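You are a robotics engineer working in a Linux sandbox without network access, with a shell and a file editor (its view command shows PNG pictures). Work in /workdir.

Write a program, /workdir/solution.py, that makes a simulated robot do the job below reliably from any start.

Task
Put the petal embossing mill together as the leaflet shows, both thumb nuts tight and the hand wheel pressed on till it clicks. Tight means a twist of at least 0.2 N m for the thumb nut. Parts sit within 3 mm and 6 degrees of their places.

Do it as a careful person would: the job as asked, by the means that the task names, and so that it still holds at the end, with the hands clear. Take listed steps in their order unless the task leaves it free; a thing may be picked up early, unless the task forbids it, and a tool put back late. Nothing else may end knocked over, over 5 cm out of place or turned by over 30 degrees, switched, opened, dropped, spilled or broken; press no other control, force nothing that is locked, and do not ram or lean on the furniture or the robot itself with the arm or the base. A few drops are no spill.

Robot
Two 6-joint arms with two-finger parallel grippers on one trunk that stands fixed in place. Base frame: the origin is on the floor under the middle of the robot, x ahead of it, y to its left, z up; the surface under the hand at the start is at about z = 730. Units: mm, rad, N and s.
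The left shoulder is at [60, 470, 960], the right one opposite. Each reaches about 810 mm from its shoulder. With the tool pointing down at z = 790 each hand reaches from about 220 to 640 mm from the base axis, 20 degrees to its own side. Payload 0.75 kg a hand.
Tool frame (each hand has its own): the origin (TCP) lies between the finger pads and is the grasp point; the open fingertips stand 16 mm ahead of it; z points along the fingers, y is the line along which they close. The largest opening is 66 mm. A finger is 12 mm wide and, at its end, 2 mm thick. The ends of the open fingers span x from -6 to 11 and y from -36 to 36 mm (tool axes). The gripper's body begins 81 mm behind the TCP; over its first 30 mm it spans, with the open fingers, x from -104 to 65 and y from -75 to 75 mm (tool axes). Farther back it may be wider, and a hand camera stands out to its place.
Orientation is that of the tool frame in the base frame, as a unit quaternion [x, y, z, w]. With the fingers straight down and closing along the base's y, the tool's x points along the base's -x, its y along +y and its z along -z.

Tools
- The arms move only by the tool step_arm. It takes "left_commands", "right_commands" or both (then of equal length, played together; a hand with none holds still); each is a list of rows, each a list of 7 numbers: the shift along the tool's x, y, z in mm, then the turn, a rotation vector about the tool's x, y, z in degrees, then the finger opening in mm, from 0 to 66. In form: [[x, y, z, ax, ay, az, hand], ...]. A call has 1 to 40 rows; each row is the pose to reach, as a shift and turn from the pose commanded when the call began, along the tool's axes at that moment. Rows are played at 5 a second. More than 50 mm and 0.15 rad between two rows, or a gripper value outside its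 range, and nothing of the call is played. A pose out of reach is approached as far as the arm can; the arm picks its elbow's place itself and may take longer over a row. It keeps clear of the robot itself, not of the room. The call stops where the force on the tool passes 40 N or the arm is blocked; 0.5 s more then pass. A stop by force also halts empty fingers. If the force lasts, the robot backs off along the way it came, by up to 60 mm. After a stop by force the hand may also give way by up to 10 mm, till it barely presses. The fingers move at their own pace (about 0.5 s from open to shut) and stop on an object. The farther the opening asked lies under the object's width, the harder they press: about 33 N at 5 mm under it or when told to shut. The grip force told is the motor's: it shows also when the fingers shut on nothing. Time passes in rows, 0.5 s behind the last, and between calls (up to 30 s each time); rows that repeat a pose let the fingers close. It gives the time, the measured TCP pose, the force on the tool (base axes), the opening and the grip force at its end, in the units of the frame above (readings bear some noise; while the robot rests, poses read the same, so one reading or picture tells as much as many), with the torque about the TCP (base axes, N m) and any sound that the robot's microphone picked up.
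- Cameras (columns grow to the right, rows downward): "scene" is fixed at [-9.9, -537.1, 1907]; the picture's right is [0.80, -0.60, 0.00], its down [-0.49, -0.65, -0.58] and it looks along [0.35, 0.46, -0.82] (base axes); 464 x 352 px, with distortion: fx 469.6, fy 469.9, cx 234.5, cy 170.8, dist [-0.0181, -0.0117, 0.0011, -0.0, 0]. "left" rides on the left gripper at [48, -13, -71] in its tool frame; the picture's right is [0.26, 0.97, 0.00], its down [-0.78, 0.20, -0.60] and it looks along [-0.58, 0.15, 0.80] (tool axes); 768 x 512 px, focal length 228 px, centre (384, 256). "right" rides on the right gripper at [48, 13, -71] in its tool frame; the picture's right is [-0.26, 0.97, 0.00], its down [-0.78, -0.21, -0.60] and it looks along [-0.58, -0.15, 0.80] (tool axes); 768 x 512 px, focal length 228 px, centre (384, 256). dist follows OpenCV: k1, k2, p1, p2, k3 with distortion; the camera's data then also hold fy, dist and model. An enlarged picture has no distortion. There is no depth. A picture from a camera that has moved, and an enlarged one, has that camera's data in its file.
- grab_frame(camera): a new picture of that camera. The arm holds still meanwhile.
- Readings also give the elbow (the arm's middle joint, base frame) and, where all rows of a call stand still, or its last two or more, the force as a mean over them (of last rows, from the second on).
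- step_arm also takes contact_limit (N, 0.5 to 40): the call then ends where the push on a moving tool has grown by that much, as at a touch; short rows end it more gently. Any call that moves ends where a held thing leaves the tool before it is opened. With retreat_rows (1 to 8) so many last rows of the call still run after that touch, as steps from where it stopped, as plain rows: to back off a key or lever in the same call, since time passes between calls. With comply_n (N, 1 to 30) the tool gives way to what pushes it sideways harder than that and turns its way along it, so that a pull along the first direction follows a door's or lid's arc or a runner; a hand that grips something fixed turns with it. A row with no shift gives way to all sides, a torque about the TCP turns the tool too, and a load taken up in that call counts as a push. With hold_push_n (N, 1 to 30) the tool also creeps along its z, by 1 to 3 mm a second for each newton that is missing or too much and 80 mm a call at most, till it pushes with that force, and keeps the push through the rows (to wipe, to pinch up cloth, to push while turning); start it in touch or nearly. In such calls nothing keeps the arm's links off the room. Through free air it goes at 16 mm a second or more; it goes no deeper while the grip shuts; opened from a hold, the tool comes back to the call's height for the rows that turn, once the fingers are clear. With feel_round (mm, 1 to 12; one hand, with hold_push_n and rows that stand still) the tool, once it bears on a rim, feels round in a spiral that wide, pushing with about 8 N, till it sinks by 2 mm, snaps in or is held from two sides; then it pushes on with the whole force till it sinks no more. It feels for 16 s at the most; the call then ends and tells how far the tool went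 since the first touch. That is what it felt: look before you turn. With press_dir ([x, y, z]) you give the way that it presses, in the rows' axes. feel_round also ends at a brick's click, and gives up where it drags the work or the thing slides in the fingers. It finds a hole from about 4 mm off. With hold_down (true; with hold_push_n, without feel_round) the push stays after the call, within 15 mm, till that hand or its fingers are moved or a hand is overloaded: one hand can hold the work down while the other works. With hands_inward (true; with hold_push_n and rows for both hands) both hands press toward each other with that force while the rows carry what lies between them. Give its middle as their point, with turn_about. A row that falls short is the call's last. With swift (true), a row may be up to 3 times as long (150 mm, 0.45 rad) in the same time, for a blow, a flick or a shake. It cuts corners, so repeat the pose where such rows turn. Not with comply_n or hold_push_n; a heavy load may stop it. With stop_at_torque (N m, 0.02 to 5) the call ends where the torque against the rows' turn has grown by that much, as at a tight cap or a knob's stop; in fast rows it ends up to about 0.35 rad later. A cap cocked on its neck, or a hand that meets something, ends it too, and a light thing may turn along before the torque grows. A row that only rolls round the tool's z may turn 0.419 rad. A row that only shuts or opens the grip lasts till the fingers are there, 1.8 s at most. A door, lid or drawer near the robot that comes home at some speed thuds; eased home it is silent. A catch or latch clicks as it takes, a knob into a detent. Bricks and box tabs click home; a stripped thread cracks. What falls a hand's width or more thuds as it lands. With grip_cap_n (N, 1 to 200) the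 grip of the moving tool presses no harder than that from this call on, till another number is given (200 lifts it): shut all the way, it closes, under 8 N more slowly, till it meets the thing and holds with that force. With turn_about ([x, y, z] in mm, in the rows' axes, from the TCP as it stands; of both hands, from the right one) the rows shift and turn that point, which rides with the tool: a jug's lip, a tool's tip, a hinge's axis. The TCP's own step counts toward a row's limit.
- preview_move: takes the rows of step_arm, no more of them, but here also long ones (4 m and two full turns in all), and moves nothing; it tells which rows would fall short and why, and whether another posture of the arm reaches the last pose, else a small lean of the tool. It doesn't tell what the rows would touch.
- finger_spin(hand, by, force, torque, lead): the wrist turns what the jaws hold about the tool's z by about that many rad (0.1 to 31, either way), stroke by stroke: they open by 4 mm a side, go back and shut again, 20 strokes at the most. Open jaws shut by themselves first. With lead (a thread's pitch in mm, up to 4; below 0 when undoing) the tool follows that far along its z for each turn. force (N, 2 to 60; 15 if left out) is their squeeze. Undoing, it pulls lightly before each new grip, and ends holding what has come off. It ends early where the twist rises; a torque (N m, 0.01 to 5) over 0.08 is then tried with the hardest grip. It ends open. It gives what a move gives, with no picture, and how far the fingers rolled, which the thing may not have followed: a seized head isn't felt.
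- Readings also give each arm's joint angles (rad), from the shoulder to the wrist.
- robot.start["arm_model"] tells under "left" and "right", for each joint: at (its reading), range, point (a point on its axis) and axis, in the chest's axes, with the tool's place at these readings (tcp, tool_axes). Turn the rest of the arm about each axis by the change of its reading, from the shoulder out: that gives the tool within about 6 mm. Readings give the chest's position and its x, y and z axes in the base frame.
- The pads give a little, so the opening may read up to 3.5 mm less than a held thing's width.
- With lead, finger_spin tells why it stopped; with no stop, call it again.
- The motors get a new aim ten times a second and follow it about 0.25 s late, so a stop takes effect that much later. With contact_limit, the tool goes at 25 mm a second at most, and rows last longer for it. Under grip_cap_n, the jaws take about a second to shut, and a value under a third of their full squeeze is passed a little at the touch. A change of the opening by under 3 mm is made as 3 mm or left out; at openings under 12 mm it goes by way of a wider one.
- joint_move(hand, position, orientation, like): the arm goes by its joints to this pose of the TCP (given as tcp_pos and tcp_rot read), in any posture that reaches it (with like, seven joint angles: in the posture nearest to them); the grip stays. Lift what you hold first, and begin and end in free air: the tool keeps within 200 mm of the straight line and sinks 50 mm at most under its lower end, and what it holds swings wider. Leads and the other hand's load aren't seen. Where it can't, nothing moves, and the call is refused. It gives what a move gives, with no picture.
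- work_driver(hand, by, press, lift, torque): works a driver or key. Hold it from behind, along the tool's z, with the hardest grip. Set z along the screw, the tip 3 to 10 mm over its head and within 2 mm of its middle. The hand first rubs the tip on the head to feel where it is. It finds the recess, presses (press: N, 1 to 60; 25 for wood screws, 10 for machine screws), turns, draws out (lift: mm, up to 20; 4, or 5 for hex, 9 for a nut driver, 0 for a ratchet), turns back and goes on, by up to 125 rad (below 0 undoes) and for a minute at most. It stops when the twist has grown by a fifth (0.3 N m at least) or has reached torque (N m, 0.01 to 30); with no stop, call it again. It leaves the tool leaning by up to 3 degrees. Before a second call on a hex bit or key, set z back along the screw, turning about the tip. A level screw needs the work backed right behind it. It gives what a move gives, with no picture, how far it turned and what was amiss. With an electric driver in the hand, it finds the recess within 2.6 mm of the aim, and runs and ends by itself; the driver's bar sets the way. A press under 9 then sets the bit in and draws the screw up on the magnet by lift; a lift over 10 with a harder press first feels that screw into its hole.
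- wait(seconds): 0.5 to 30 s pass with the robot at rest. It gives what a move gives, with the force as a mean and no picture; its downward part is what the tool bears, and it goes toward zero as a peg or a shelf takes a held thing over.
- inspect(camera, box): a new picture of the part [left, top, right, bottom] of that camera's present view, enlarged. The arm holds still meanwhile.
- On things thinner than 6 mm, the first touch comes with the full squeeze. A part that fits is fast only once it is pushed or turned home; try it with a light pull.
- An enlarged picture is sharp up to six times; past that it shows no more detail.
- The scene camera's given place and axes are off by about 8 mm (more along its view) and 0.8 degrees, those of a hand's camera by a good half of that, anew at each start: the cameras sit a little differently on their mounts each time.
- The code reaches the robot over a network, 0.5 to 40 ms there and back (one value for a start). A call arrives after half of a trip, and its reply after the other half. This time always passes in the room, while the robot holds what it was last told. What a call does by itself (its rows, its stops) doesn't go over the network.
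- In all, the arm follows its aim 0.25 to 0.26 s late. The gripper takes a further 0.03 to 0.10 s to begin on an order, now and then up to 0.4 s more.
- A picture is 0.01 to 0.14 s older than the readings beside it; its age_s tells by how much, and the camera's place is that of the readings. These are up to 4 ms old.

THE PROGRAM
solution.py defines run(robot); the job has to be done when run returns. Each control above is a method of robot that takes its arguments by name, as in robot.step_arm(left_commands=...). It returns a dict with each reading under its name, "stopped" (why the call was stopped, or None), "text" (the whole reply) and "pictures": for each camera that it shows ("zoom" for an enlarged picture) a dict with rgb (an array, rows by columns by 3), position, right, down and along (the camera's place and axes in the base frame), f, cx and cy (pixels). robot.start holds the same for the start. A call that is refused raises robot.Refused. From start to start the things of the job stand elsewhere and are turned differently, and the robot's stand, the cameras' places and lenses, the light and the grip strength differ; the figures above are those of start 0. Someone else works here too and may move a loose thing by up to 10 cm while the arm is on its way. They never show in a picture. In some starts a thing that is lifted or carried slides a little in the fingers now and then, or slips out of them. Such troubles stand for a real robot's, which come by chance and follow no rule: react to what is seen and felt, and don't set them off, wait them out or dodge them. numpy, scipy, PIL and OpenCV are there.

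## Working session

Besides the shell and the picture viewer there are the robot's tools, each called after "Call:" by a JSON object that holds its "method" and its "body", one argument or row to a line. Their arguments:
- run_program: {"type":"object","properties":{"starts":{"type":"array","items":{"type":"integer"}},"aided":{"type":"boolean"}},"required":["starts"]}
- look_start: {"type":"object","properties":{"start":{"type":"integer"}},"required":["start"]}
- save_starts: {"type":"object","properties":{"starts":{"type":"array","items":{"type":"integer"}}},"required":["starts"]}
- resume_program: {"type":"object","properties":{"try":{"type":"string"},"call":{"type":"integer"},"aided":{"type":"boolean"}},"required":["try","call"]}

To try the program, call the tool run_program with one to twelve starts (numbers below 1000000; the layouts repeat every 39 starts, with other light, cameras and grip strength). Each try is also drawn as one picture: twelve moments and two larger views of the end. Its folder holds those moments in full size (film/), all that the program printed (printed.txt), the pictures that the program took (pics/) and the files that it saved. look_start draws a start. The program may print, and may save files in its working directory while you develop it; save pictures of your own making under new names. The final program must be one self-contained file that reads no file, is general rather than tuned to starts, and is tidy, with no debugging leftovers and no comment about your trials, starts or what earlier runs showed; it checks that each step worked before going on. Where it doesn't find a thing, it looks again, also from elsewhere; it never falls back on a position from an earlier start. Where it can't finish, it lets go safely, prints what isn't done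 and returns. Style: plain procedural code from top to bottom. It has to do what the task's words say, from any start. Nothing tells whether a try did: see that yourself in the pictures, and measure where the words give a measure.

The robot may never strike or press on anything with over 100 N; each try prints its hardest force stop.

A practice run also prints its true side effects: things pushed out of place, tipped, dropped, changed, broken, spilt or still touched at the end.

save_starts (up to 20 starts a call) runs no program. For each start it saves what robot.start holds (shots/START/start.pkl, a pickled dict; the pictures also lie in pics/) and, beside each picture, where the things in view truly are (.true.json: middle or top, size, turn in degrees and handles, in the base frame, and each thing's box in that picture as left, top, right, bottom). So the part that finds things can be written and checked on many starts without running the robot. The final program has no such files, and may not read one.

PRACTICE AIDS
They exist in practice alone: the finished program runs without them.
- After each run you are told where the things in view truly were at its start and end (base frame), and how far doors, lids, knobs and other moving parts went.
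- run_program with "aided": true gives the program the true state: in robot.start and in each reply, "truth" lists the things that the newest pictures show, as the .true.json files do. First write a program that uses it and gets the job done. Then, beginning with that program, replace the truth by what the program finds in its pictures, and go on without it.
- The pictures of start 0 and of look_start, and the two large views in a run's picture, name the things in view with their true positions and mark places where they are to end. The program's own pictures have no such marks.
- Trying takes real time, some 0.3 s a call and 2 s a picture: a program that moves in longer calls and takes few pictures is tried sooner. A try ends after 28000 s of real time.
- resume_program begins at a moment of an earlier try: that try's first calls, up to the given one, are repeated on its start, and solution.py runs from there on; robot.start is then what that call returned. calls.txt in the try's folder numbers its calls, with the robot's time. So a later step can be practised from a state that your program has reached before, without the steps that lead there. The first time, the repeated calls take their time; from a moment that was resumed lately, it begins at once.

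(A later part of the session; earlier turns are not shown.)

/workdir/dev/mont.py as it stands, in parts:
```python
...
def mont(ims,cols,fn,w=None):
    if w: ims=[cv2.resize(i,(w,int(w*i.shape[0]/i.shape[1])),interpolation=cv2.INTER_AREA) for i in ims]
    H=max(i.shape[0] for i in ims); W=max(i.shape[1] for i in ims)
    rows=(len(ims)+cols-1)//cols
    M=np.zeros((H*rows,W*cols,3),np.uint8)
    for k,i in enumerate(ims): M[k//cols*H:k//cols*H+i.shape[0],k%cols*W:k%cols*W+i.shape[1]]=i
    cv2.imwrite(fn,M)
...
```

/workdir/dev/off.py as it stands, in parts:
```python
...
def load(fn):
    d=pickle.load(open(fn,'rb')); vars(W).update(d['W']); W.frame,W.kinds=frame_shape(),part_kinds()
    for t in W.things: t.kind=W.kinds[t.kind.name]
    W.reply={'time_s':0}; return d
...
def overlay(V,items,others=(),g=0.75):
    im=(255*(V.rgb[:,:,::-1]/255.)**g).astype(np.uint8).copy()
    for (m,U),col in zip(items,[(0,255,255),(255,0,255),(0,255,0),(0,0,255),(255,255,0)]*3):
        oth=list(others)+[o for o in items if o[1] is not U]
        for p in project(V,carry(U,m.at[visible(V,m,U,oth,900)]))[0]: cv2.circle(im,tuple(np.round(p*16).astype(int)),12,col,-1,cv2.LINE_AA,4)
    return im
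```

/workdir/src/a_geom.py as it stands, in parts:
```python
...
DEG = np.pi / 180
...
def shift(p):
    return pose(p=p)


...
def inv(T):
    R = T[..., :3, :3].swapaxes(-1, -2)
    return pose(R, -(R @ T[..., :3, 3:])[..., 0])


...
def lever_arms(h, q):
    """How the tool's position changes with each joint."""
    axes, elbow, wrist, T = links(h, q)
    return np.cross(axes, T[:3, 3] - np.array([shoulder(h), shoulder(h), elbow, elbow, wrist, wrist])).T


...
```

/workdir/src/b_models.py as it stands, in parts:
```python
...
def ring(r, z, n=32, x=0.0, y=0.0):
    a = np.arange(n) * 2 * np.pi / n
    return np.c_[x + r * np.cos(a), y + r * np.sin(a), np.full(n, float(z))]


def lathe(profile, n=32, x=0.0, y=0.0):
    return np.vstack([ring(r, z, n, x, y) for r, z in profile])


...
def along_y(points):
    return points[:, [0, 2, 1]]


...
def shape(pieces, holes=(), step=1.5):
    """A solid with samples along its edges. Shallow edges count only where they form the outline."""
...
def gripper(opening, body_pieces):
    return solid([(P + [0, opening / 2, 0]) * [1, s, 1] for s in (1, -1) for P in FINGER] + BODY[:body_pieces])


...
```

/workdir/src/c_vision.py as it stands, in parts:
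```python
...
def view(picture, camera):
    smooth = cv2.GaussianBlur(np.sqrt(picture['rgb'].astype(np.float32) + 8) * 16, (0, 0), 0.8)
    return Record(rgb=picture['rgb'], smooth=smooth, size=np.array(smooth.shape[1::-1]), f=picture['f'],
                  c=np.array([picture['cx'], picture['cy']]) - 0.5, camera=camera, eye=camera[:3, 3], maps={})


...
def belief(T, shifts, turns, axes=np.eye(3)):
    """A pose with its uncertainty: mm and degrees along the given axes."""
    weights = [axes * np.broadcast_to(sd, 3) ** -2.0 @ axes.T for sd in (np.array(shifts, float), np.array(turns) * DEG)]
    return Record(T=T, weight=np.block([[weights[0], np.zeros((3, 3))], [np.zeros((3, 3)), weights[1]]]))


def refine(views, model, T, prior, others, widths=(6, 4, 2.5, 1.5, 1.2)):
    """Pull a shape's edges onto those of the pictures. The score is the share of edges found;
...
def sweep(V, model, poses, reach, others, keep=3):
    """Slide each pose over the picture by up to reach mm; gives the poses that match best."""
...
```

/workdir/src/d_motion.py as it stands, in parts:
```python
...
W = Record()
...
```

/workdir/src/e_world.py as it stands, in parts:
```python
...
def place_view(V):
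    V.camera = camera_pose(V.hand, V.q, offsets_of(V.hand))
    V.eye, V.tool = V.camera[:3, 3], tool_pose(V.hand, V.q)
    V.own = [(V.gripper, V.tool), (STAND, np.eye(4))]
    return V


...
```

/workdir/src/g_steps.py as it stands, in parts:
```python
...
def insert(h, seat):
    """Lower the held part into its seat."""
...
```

```bash
cd /workdir && cat runs/019_start7/log.txt | cut -c1-250 | grep -v "frame seen\|closed\|settle" | head -170
```

```text
[1068.4  1267] resumed 018_start7 9
[1068.4  1268] direct hand wheel ('right', np.float64(0.37869976396339405)) seat [ inf 0.15]
[1068.4  1268] pick plan right 0.38 width 54.40 tool z [-0.06  0.28 -0.96] x [-0.02 -0.96 -0.28] q [ 0.22  0.64  1.61  0.36  0.93 -1.54]
[1072.5  1273]   show 0 v0 again 0.75 0.75
[1072.5  1273]  seen again [ 1.43 -2.99 -1.61] [ 0.56  0.11 -0.01]
[1074.2  1276]   show 1 v1 again 0.72 0.72
[1074.2  1276]  seen again [ 0.02  0.23 -1.01] [-0.01  0.13 -0.09]
[1075.8  1278]    arrive [-0.26 -0.2  -0.19] [ 0.01 -0.01  0.07]
[1076.5  1279]    advance [-0.39  1.76 -5.72] miss [ 0.18  0.3  -0.55] [ 0.1  -0.01  0.16] force [ 4.6 -0.4  4.1]
[1077.2  1279]    advance [-0.39  1.76 -5.72] miss [1.09 0.85 0.2 ] [ 0.15 -0.15  0.08] force [ 2.8 -0.4  3.8]
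[1078.8  1283]  gripped 54.10 of 54.40 32.60
[1080.6  1287]   show 2 v2 grip 0.58
[1080.6  1287]  grip 0.58 [-0.37 -0.09 -0.28] [ 0.54 -1.12  2.07] opening 54.10
[1080.6  1287] bring 0.14 tool z [ 0.24  0.23 -0.94] x [ 0.08 -0.97 -0.22] q [ 0.79  0.7   1.42 -0.01  0.67 -0.81]
[1083.7  1292] share 0.06
[1083.7  1294]   show 3 v4 frame 0.88
[1083.7  1294]   frame right 0.88 [ 1.4  -0.72  0.46] [-0.11 -0.18  0.11] 1.13
[1083.7  1294]   show 4 v3 grip 0.63
[1083.7  1294]  grip 0.63 [0.   0.03 0.04] [-0.01  0.01 -0.03] opening 54.10
[1083.7  1294]   show 5 v3 aim
[1085.5  1297]    arrive [-0.31  0.2   0.97] [-0.28  0.24  0.18]
[1085.5  1299]   show 6 v6 frame 0.84
[1085.5  1299]   frame right 0.84 [ 0.17 -0.31  0.59] [-0.14 -0.12 -0.02] 0.91
[1085.5  1299]   show 7 v5 grip 0.64
[1085.5  1299]  grip 0.64 [ 0.04 -0.   -0.05] [-0.   -0.04 -0.01] opening 54.10
[1085.5  1299]   show 8 v5 aim
[1087.3  1302]    arrive [-0.44 -0.91 -2.  ] [-0.22  0.3  -0.27]
[1088.9  1304]    arrive [0.1  0.18 0.83] [0.07 0.01 0.08]
[1090.4  1306]    arrive [ 0.27 -0.35 -0.42] [-0.13  0.18  0.13]
[1090.4  1307]    truth [('rubbe', [463.0, 20.0, 797.0], 0.0, 90), ('thumb', [482.0, 91.0, 870.0], -161.0, 0), ('thumb', [444.0, -33.0, 870.0], 24.0, 0), ('hand ', [462.0, -81.0, 796.0], -1.0, 90), ('mill ', [449.0, 29.0, 806.0], -90.0, 0)]
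[1091.4  1309] CHECKPOINT 60 time 1091.40
[1092.2  1310]    advance [0.02 2.   0.  ] miss [0.11 0.24 0.22] [-0.17  0.22  0.15] force [-12.1 -13.1   1.6]
[1092.2  1310] lag 0.24 left [ 0.33 17.23  0.22] [ 0.19 -0.09 -0.01] 54.10  ['stopped', 'text', 'time_s', 'truth', 'pictures']
[1092.9  1311]    advance [0.02 2.   0.  ] miss [0.22 0.3  0.23] [-0.09  0.26  0.09] force [-13.  -13.6   0.8]
[1092.9  1311] lag 0.30 left [ 0.41 15.3   0.23] [ 0.34 -0.25  0.02] 54.10  ['stopped', 'text', 'time_s', 'truth', 'pictures']
[1092.9  1312]    truth [('rubbe', [463.0, 20.0, 797.0], 0.0, 90), ('thumb', [482.0, 91.0, 870.0], -161.0, 0), ('thumb', [444.0, -33.0, 870.0], 24.0, 0), ('hand ', [462.0, -77.0, 795.0], -1.0, 90), ('mill ', [449.0, 29.0, 806.0], -90.0, 0)]
[1093.6  1314]    advance [0.02 2.   0.  ] miss [-0.43  1.97  0.11] [-0.05  0.18  0.29] force [-14.  -15.8   3.1]
[1093.6  1314] lag 1.97 left [-0.27 14.97  0.11] [ 0.28 -0.26  0.01] 54.10  ['stopped', 'text', 'time_s', 'truth', 'pictures']
[1094.3  1316]    advance [0.02 2.   0.  ] miss [-0.84  3.89  0.11] [0.19 0.21 0.14] force [-15.8 -19.3   5.7]
[1094.3  1316] lag 3.88 left [-0.7  14.89  0.11] [ 0.4  -0.2   0.05] 54.10  ['stopped', 'text', 'time_s', 'truth', 'pictures']
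[1094.3  1317]    truth [('rubbe', [463.0, 20.0, 797.0], 0.0, 90), ('thumb', [482.0, 91.0, 870.0], -161.0, 0), ('thumb', [444.0, -33.0, 870.0], 24.0, 0), ('hand ', [463.0, -77.0, 795.0], -2.0, 90), ('mill ', [449.0, 29.0, 806.0], -90.0, 0)]
[1095.1  1319]    advance [0.02 2.   0.  ] miss [-1.    5.36  0.8 ] [0.43 0.1  0.14] force [-16.5 -19.7   4.6]
[1095.1  1319] lag 5.35 left [-0.89 14.36  0.8 ] [ 0.39 -0.2   0.14] 54.10  ['stopped', 'text', 'time_s', 'truth', 'pictures']
[1095.8  1320]    advance [0.02 2.   0.  ] miss [-1.95  6.3   2.14] [ 0.54 -0.    0.26] force [-16.3 -20.4   4.8]
[1095.8  1320] lag 6.27 left [-1.86 13.3   2.14] [ 0.32 -0.2   0.06] 53.90  ['stopped', 'text', 'time_s', 'truth', 'pictures']
[1095.8  1321]    truth [('rubbe', [463.0, 20.0, 797.0], 0.0, 90), ('thumb', [482.0, 91.0, 870.0], -161.0, 0), ('thumb', [444.0, -33.0, 870.0], 24.0, 0), ('hand ', [464.0, -76.0, 794.0], 23.0, 96), ('mill ', [449.0, 29.0, 806.0], -90.0, 0)]
[1096.5  1323]    advance [0.02 2.   0.  ] miss [-2.28  7.73  2.78] [ 0.97 -0.34  0.04] force [-17.8 -22.2   3.7]
[1096.5  1323] lag 7.70 left [-2.21 12.73  2.78] [ 0.25 -0.3   0.15] 54.10  ['stopped', 'text', 'time_s', 'truth', 'pictures']
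[1097.2  1325]    advance [0.02 2.   0.  ] miss [-2.2   8.71  3.47] [ 1.04 -0.4  -0.05] force [-17.5 -23.2   2.9]
[1097.2  1325] lag 8.68 left [-2.16 11.71  3.47] [ 0.36 -0.28  0.13] 53.90  ['stopped', 'text', 'time_s', 'truth', 'pictures']
[1097.2  1326]    truth [('rubbe', [463.0, 20.0, 797.0], 0.0, 90), ('thumb', [482.0, 91.0, 870.0], -161.0, 0), ('thumb', [444.0, -33.0, 870.0], 24.0, 0), ('hand ', [464.0, -75.0, 793.0], 39.0, 101), ('mill ', [449.0, 29.0, 806.0], -90.0, 0)]
[1098.0  1328]    advance [0.02 2.   0.  ] miss [-2.54  9.98  4.57] [ 1.15 -0.57  0.04] force [-17.5 -23.8   3.4]
[1098.0  1328] lag 9.95 left [-2.53 10.98  4.57] [ 0.37 -0.26  0.12] 53.90  ['stopped', 'text', 'time_s', 'truth', 'pictures']
[1098.7  1329]    advance [0.02 2.   0.  ] miss [-2.82 10.85  5.55] [ 1.3  -0.65  0.  ] force [-17.8 -24.8   2.6]
[1098.7  1329] lag 10.82 left [-2.84  9.85  5.55] [ 0.38 -0.24  0.08] 53.90  ['stopped', 'text', 'time_s', 'truth', 'pictures']
[1098.7  1331]    truth [('rubbe', [463.0, 20.0, 797.0], 0.0, 90), ('thumb', [482.0, 91.0, 870.0], -161.0, 0), ('thumb', [444.0, -33.0, 870.0], 24.0, 0), ('hand ', [465.0, -74.0, 792.0], 57.0, 107), ('mill ', [449.0, 29.0, 806.0], -90.0, 0)]
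[1099.4  1332]    advance [0.02 2.   0.  ] miss [-3.19 11.63  6.01] [ 1.34 -0.65  0.19] force [-18.  -25.2   2.6]
[1099.4  1332] lag 11.59 left [-3.23  8.63  6.01] [ 0.41 -0.25  0.09] 53.90  ['stopped', 'text', 'time_s', 'truth', 'pictures']
[1100.2  1334]    advance [0.02 2.   0.  ] miss [-2.93 11.61  5.4 ] [ 1.41 -0.65  0.1 ] force [-17.6 -24.5   4. ]
[1100.2  1334] lag 11.57 left [-2.99  6.61  5.4 ] [ 0.35 -0.27  0.07] 53.90  ['stopped', 'text', 'time_s', 'truth', 'pictures']
[1100.2  1335]    truth [('rubbe', [463.0, 20.0, 797.0], 0.0, 90), ('thumb', [482.0, 91.0, 870.0], -161.0, 0), ('thumb', [444.0, -33.0, 870.0], 24.0, 0), ('hand ', [465.0, -71.0, 792.0], 61.0, 110), ('mill ', [449.0, 29.0, 806.0], -90.0, 0)]
[1100.9  1337]    advance [0.02 2.   0.  ] miss [-3.06 13.13  5.57] [ 1.67 -0.82  0.1 ] force [-21.4 -28.7   4.6]
[1100.9  1337] lag 13.09 left [-3.14  6.13  5.57] [ 0.34 -0.24  0.12] 53.90  ['stopped', 'text', 'time_s', 'truth', 'pictures']
[1100.9  1340]   show 9 v8 frame 0.83
[1100.9  1340]   frame right 0.83 [0.27 0.4  0.35] [-0.22 -0.09  0.02] 1.17
[1100.9  1340]   show 10 v7 grip 0.71
[1100.9  1340]  grip 0.71 [ 1.91  0.06 -3.86] [ -0.08 -22.05  -0.69] opening 53.90
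[1100.9  1340]   show 11 v7 aim
[1100.9  1340] left [-2.47 11.37  3.65] [-19.53  -1.22  -5.98]
[1100.9  1342]    truth [('rubbe', [463.0, 20.0, 797.0], 0.0, 90), ('thumb', [482.0, 91.0, 870.0], -161.0, 0), ('thumb', [444.0, -33.0, 870.0], 24.0, 0), ('hand ', [465.0, -70.0, 792.0], 62.0, 110), ('mill ', [449.0, 29.0, 806.0], -90.0, 0)]
[1102.4  1345] CHECKPOINT 61 time 1102.40
```

```bash
cd /workdir && python - <<'E'
import sys; sys.path.insert(0,'dev')
from mont import *
mont([cv2.imread(f'runs/019_start7/show_{i:03d}.jpg') for i in (0,1,2,6,8,11)],2,'pics/m.png')
E
```

```text
(no output)
```

View /workdir/pics/m.png

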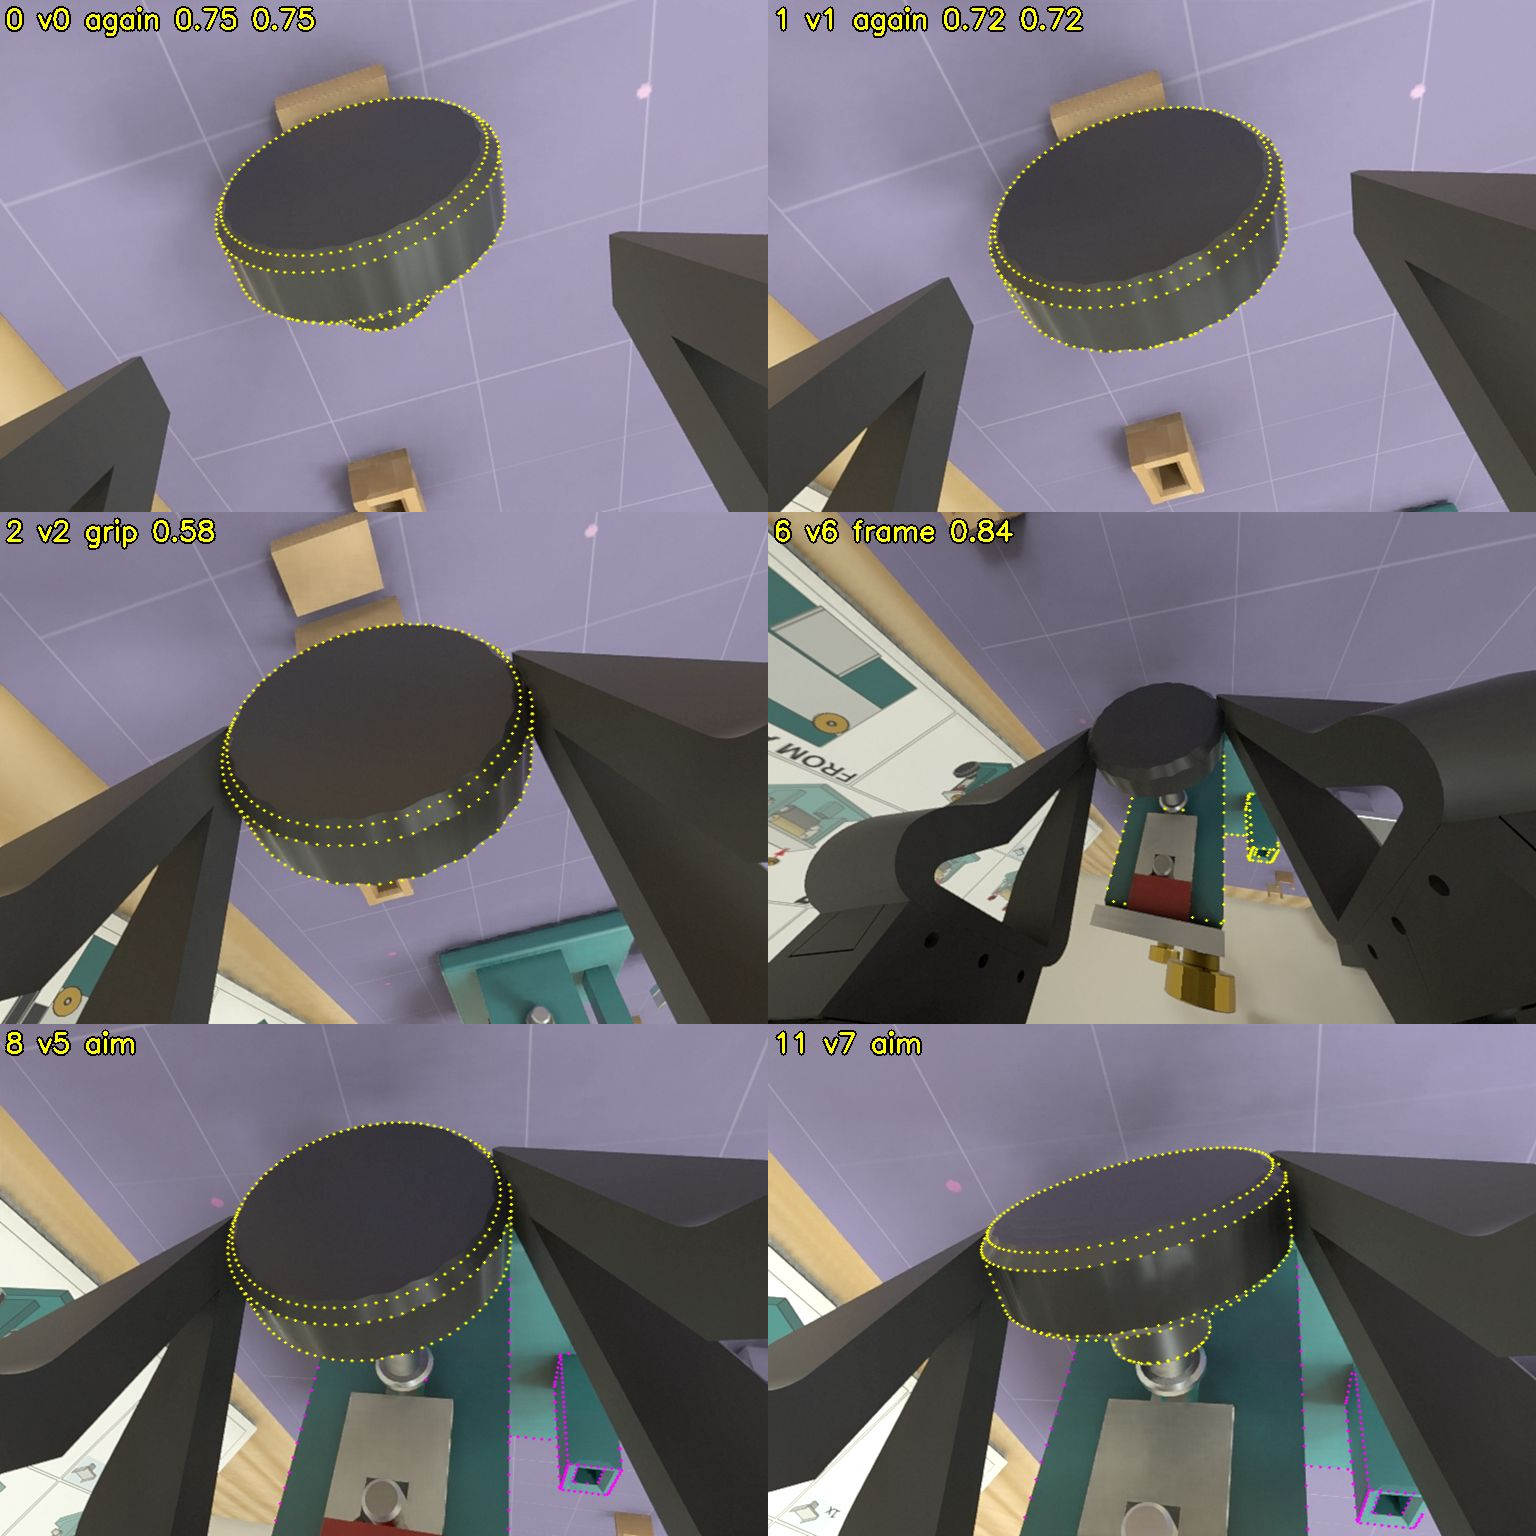

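```bash
cd /workdir && grep -H "hand wh" runs/01[0-3]_start*/log.txt | grep show | cut -c1-120 | head -30; python - <<'E'
import sys,glob; sys.path.insert(0,'dev')
from mont import *
fs=sorted(glob.glob('runs/019_start7/pics/*zoom.png'))
print(fs)
ims=[cv2.imread(f) for f in fs]
e=lambda i:np.clip(255*(i/140.)**0.9,0,255).astype(np.uint8)
mont([cv2.resize(e(ims[i])[60:400,180:560],None,fx=2,fy=2,interpolation=cv2.INTER_CUBIC) for i in (0,1,2,-3)],2,'pics/m.png')
E
```

```text
runs/010_start12/log.txt:[  61.8    92]   show 11 v19 hand wh 0.28 0.24
runs/010_start12/log.txt:[  71.7   105]   show 13 v22 hand wh 0.72 0.72
runs/010_start7/log.txt:[  61.7    88]   show 11 v19 hand wh 0.21 0.20
runs/010_start7/log.txt:[  75.7   105]   show 13 v22 hand wh 0.74 0.74
runs/010_start9/log.txt:[  82.2   116]   show 15 v24 hand wh 0.81 0.81
runs/013_start0/log.txt:[ 112.5   167]   show 19 v33 hand wh 0.55 0.55
runs/013_start0/log.txt:[ 131.9   191]   show 20 v36 hand wh 0.62 0.58
runs/013_start0/log.txt:[ 216.3   285]   show 23 v45 hand wh 0.58 0.58
runs/013_start12/log.txt:[  62.3    95]   show 10 v17 hand wh 0.24 0.24
runs/013_start12/log.txt:[  73.0   110]   show 13 v21 hand wh 0.72 0.72
runs/013_start7/log.txt:[  77.3   109]   show 12 v19 hand wh 0.74 0.74
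['runs/019_start7/pics/758_zoom.png', 'runs/019_start7/pics/760_zoom.png', 'runs/019_start7/pics/767_zoom.png', 'runs/019_start7/pics/769_zoom.png', 'runs/019_start7/pics/773_zoom.png', 'runs/019_start7/pics/781_zoom.png', 'runs/019_start7/pics/785_zoom.png', 'runs/019_start7/pics/788_zoom.png', 'runs/019_start7/pics/791_zoom.png', 'runs/019_start7/pics/794_zoom.png', 'runs/019_start7/pics/797_zoom.png', 'runs/019_start7/pics/800_zoom.png', 'runs/019_start7/pics/802_zoom.png', 'runs/019_start7/pics/804_zoom.png']
```

View /workdir/pics/m.png

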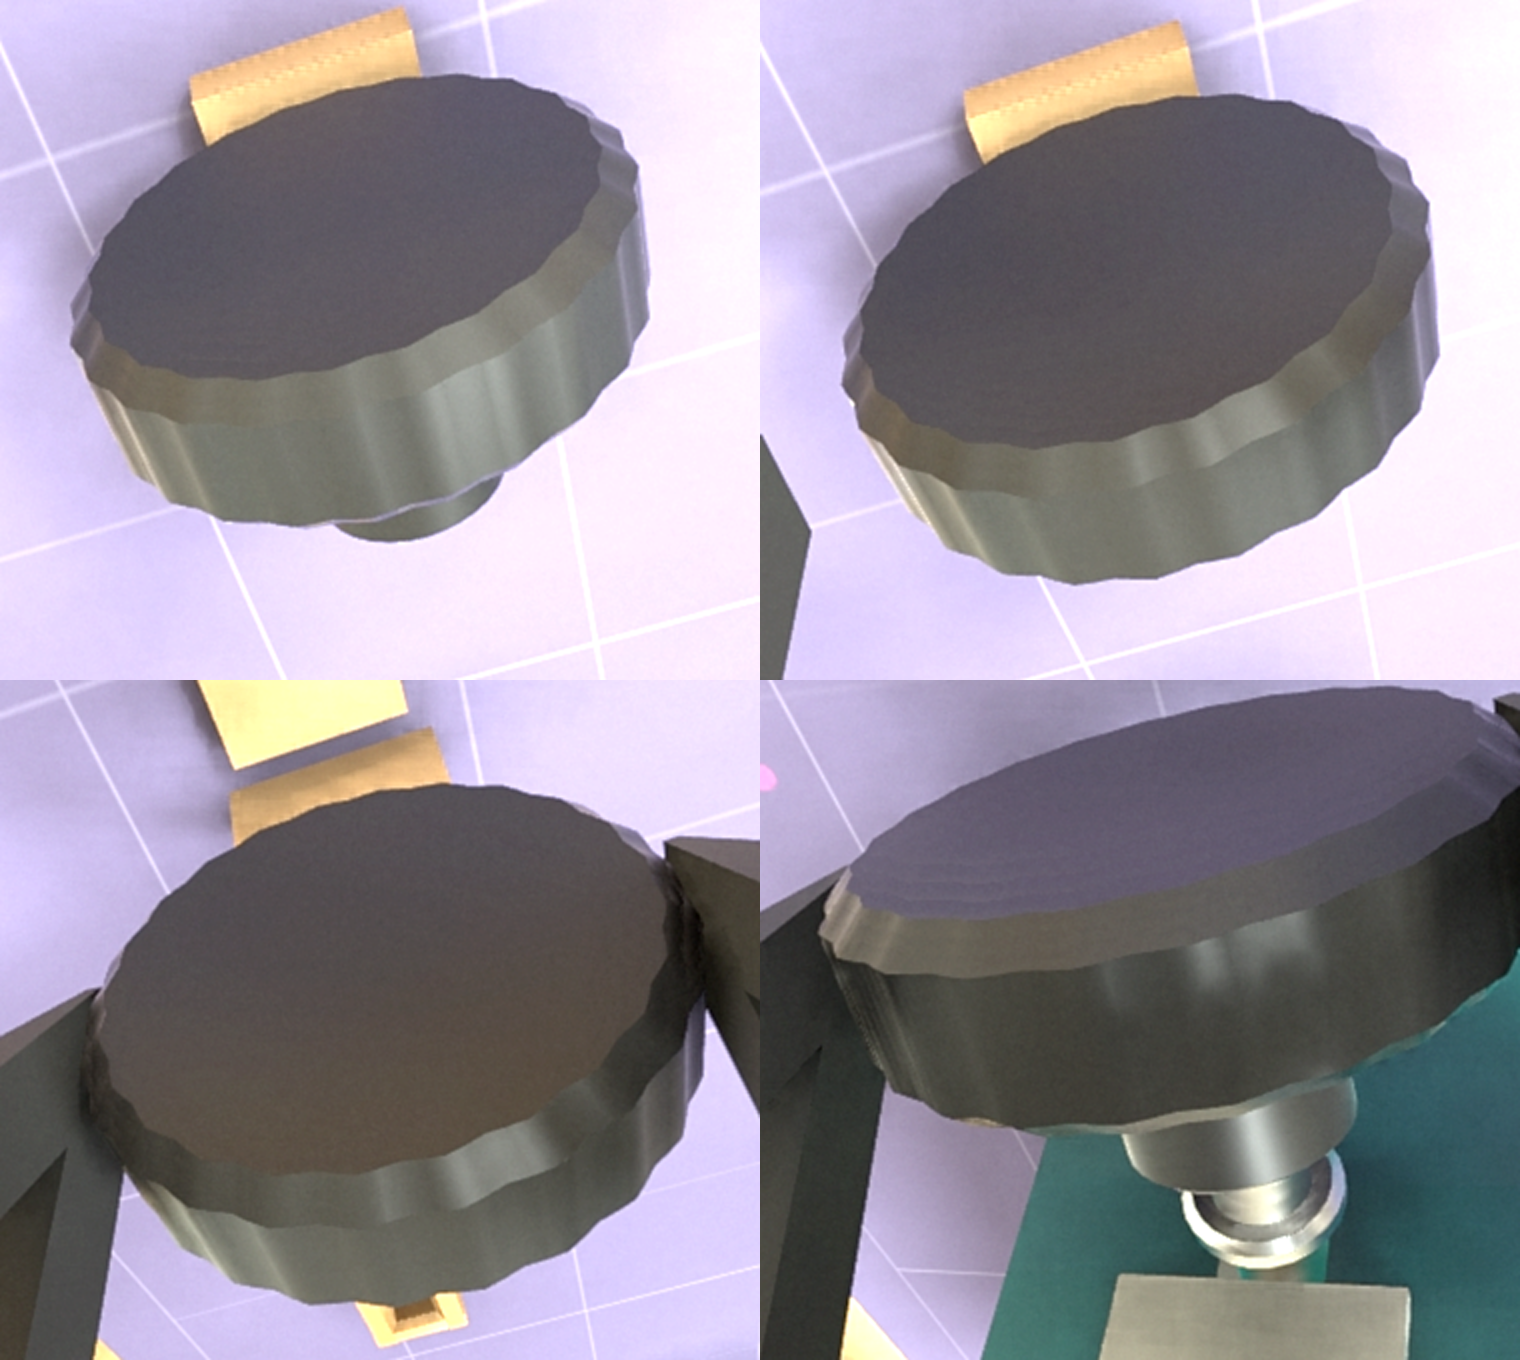

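```bash
cd /workdir && cat > dev/t_wheel.py <<'E'
from off import *
from mont import mont
d=load('/workdir/runs/019_start7/state_60.pkl'); grip=W.arms['right'].grip
d=load('/workdir/runs/019_start7/state.pkl'); kept=d['kept']; grip2=W.arms['right'].grip
import glob,json
P='/workdir/runs/019_start7/pics/%d_zoom.png'
def gv(n,f):
    k=kept[n]; j=json.load(open(f[:-3]+'json')); assert abs(j['f']-k['f'])<1,(f,j['f'],k['f'])
    j['rgb']=cv2.imread(f)[:,:,::-1].copy()
    V=view(j,np.eye(4)); V.hand,V.tint,V.q,V.gripper,V.n=k['hand'],k['tint'],k['q'],gripper(k['opening'],1),n
    W.state=k['state'].copy(); return place_view(V)
Vs=[gv(0,P%758),gv(1,P%760),gv(2,P%767),gv(5,P%773),gv(7,P%802)]
def model(R,Rf,c,t,ci,hub,L):
    return shape([along_y(lathe([(Rf, -L), (R, -L+c), (R, -L+t-ci), (R-ci, -L+t)], 48)),
                  along_y(lathe([(hub, -L+t), (hub, -0.8), (hub-.8, 0)]))], [(along_y(ring(r, 0, 24)), Y) for r in (6.8,)])
p=np.array([27.1,24.7,2.6,14.8,2,10,31.])
m=model(*p)
T0=shift([501,-306+15.5,773.])
groups=[[Vs[:2],T0],[Vs[2:3],Vs[2].tool@grip],[Vs[3:4],Vs[3].tool@grip],[Vs[4:5],Vs[4].tool@grip2]]
def ref(views,m,T,w):
    axis=np.r_[0,0,0,T[:3,1]]; b=belief(T,10,5); b.weight=b.weight+1e7*np.outer(axis,axis)
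    return refine(views,m,T,b,views[0].own,w)
groups[0][1]=max((ref(Vs[:2],m,T,(12,9,6,4,2.5)) for T in sweep(Vs[1],m,[T0],15,Vs[1].own)),key=lambda f:f.score).T
def ev(p,keep=False):
    m=model(*p); tot=0; out=[]
    for g in groups:
        f=ref(g[0],m,g[1],(6,4,2.5,2,2)); tot+=f.score*len(g[0]); out.append(f)
        if keep: g[1]=f.T
    return tot/5,out
best,_=ev(p,True)
for step in (0.4,0.2,0.1):
    for it in range(2):
        for k in range(7):
            for s in (1,-1):
                while True:
                    q=p.copy(); q[k]+=s*step; v,_=ev(q)
                    if v>best+1e-4: best,p=v,q; ev(p,True)
                    else: break
    print(step,best,p)
v,out=ev(p); m=model(*p)
for g,f in zip(groups,out): print(f.score,f.T[:3,3],f.T[:3,1],(inv(g[0][0].tool)@f.T)[:3,3],(inv(g[0][0].tool)@f.T)[:3,1])
print('old grip',grip[:3,3],grip[:3,1])
for V in Vs[:2]: print(ref([V],m,groups[0][1],(4,2.5,2)).T[:3,3])
mont([cv2.resize(overlay(g[0][0],[(m,f.T)],g[0][0].own,0.55)[60:400,180:560],None,fx=2,fy=2) for g,f in zip(groups,out)],2,'/workdir/pics/m.png')
E
cd dev && time python t_wheel.py
```

```text
0.4 0.692968304976653 [27.5 24.3  2.2 15.2  2.  11.6 31. ]
0.2 0.7107736247045283 [27.5 24.5  2.6 15.4  2.  11.4 31.2]
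0.1 0.7171990787430618 [27.6 24.6  2.5 15.4  2.  11.5 31.3]
0.742760208656548 [ 497.71 -292.47  776.22] [0.   1.   0.03] [-14.89  -1.22  71.4 ] [-0.97 -0.    0.26]
0.6998613334179059 [ 497.42 -290.8   808.82] [0.04 1.   0.05] [-20.73  -0.7   14.22] [-0.97 -0.03  0.24]
0.6929483539326123 [460.77 -73.44 796.61] [0.01 1.   0.  ] [-20.7   -0.62  14.2 ] [-0.97 -0.03  0.24]
0.7074999783546364 [461.63 -58.49 799.7 ] [-0.09  0.94  0.33] [-19.52  -0.49   4.96] [-0.99 -0.02 -0.14]
old grip [-20.48  -0.45  12.88] [-0.97 -0.03  0.24]
[ 497.69 -292.51  776.5 ]
[ 497.72 -292.76  776.45]
real	0m12.731s
user	0m24.523s
sys	0m0.617s
```

View /workdir/pics/m.png

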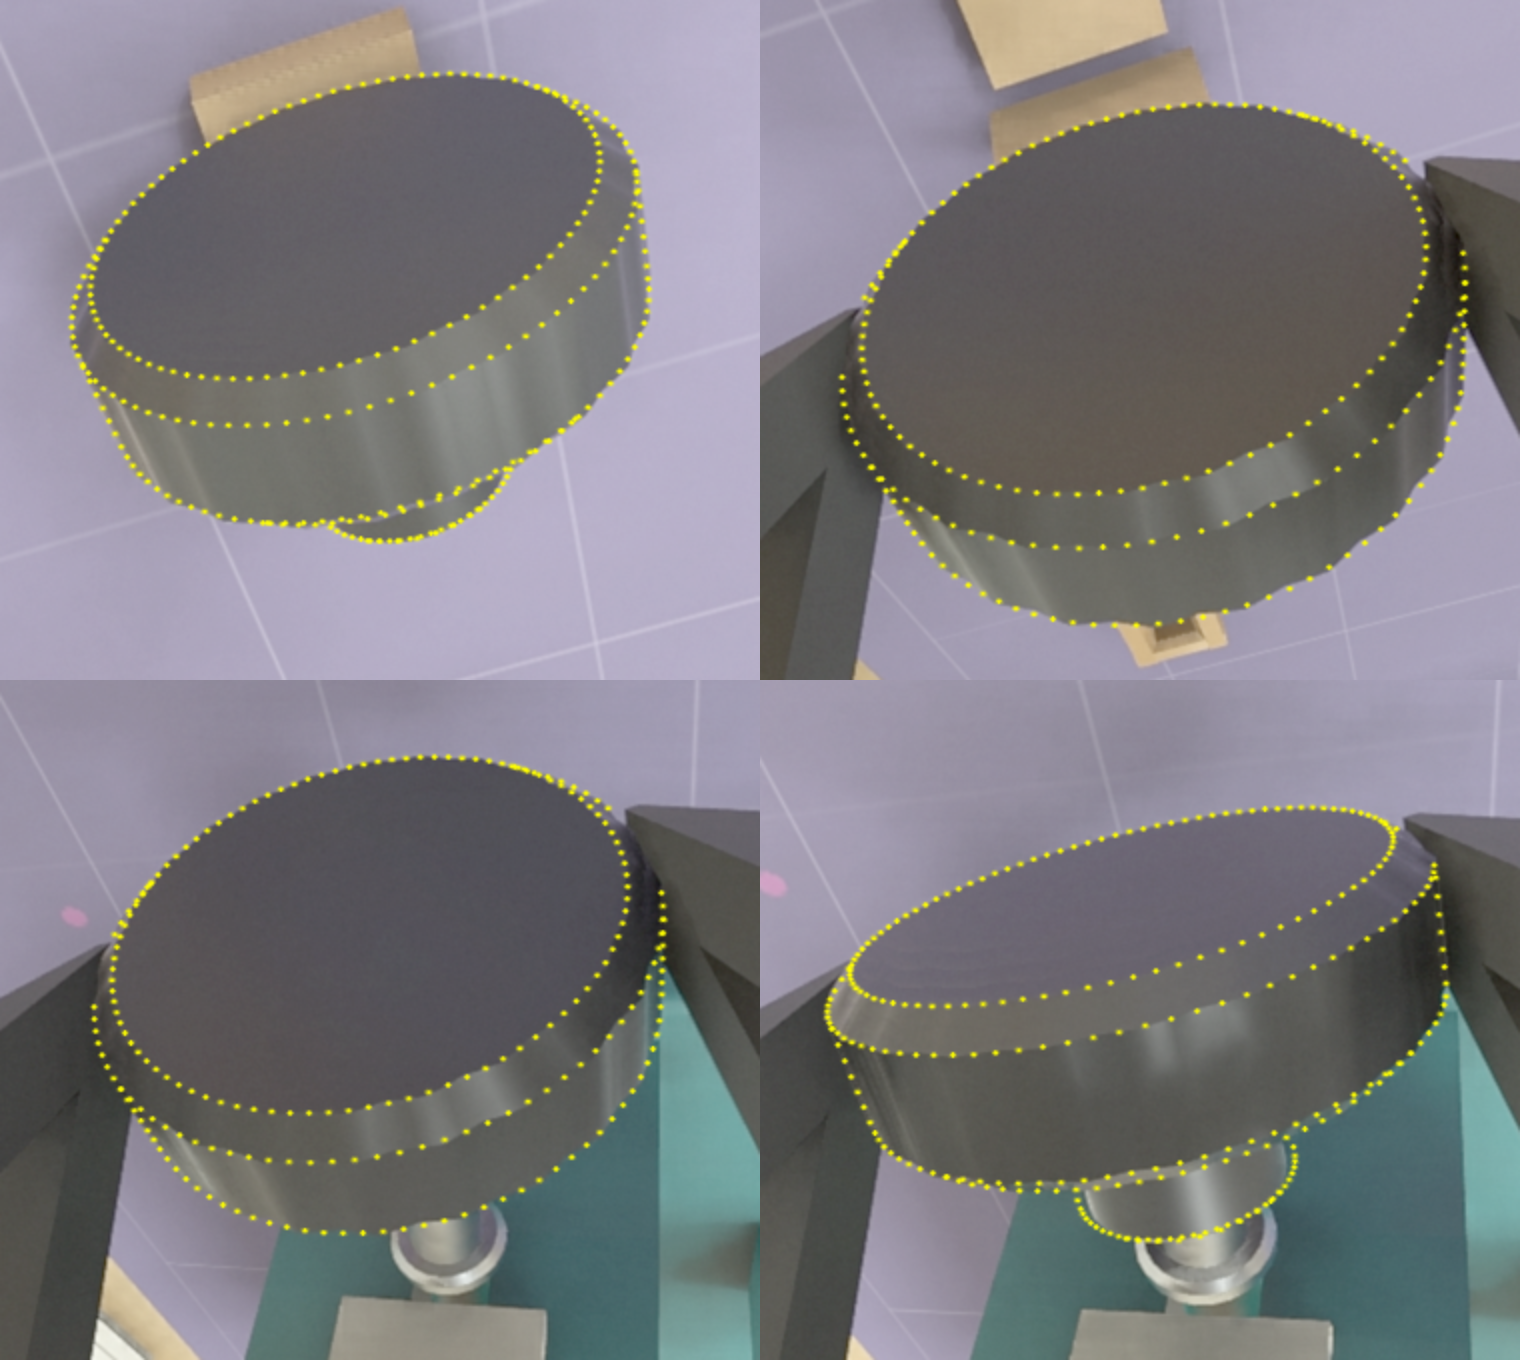

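```bash
cd /workdir && cat > dev/t_stiff.py <<'E'
from off import *
import glob
load('/workdir/runs/019_start7/state.pkl')
D=pickle.load(open('/workdir/runs/019_start7/drives.pkl','rb'))
D=[d for d in D if d['t']>1091.5]
for d in D:
    e=(d['aim']-d['q']-(D[1]['aim']-D[1]['q']))/DEG; tau=-lever_arms(d['h'],d['q']).T@(d['force']-D[1]['force'])/1000
    print(d['t'],d['force']-D[1]['force'],'e',e,'tau',tau)
rows=[]
for fn in glob.glob('/workdir/runs/01[0-9]*/drives.pkl'):
    D=pickle.load(open(fn,'rb'))
    for a,b in zip(D,D[1:]):
        if a['h']==b['h'] and b['learn']==0 and (a['way']==b['way']).all() and b['t']-a['t']<1 and np.linalg.norm(b['force']-a['force'])>7:
            rows.append(np.r_[((b['aim']-b['q'])-(a['aim']-a['q']))/DEG,-lever_arms(a['h'],a['q']).T@(b['force']-a['force'])/1000])
R=np.array(rows); print(len(R))
for j in range(5):
    e,t=R[:,j],R[:,6+j]; print(j,'deg/Nm',(e@t)/(t@t),(e@e)/(e@t),'corr',(e@t)/np.sqrt((e@e)*(t@t)),'rms',np.sqrt((t**2).mean()))
E
cd dev && python t_stiff.py
```

```text
1092.2 [0.9 0.5 0.8] e [ 0.03 -0.01  0.02 -0.13  0.01  0.05] tau [0.14 0.6  0.61 0.03 0.24 0.  ]
1092.9 [0. 0. 0.] e [0. 0. 0. 0. 0. 0.] tau [0. 0. 0. 0. 0. 0.]
1093.6 [-1.  -2.2  2.3] e [ 0.18  0.09 -0.12 -0.03 -0.06  0.  ] tau [ 0.5   0.93 -0.05  0.11 -0.26  0.  ]
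1094.3 [-2.8 -5.7  4.9] e [ 0.32  0.2  -0.3   0.1  -0.14  0.23] tau [ 1.21  1.8  -0.52  0.26 -0.79  0.  ]
1095.1 [-3.5 -6.1  3.8] e [ 0.42  0.17 -0.34  0.19 -0.32  0.29] tau [ 1.1   1.06 -1.15  0.24 -1.01 -0.  ]
1095.8 [-3.3 -6.8  4. ] e [ 0.55 -0.04 -0.2   0.21 -0.4   0.29] tau [ 1.46  1.12 -1.2   0.32 -1.07 -0.  ]
1096.5 [-4.8 -8.6  2.9] e [ 0.7  -0.22  0.13  0.11 -1.1   0.74] tau [ 1.6   0.13 -2.36  0.35 -1.59  0.  ]
1097.2 [-4.5 -9.6  2.1] e [ 0.78 -0.21 -0.03  0.04 -1.04  0.96] tau [ 2.11 -0.39 -2.79  0.46 -1.74 -0.  ]
1098.0 [ -4.5 -10.2   2.6] e [ 0.92 -0.31 -0.05 -0.06 -1.14  1.06] tau [ 2.36 -0.19 -2.77  0.52 -1.79  0.  ]
1098.7 [ -4.8 -11.2   1.8] e [ 0.99 -0.41 -0.04 -0.03 -1.21  1.16] tau [ 2.64 -0.79 -3.34  0.58 -2.02  0.  ]
1099.4 [ -5.  -11.6   1.8] e [ 1.05 -0.42 -0.11  0.06 -1.16  0.98] tau [ 2.72 -0.86 -3.48  0.6  -2.11 -0.  ]
1100.2 [ -4.6 -10.9   3.2] e [ 1.01 -0.34 -0.11  0.1  -1.28  1.02] tau [ 2.58  0.05 -2.76  0.57 -1.88  0.  ]
1100.9 [ -8.4 -15.1   3.8] e [ 1.12 -0.33 -0.11  0.14 -1.61  1.11] tau [ 2.78 -0.52 -4.51  0.61 -2.92 -0.  ]
20
0 deg/Nm 0.008378675545867102 0.2523876512925748 corr 0.18220220796529868 rms 0.9605216183948463
1 deg/Nm 0.028634201285983662 0.1510849613514335 corr 0.4353433529972589 rms 3.6938027821164274
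2 deg/Nm 0.03761513285828019 0.13755410379029873 corr 0.5229311638897816 rms 4.280657101970133
3 deg/Nm 0.18319907406539726 2.658543022431829 corr 0.2625063363164688 rms 0.197949521722959
4 deg/Nm 0.0036749601583563646 3.805313764759633 corr 0.031076427096908738 rms 2.749900129528011
```

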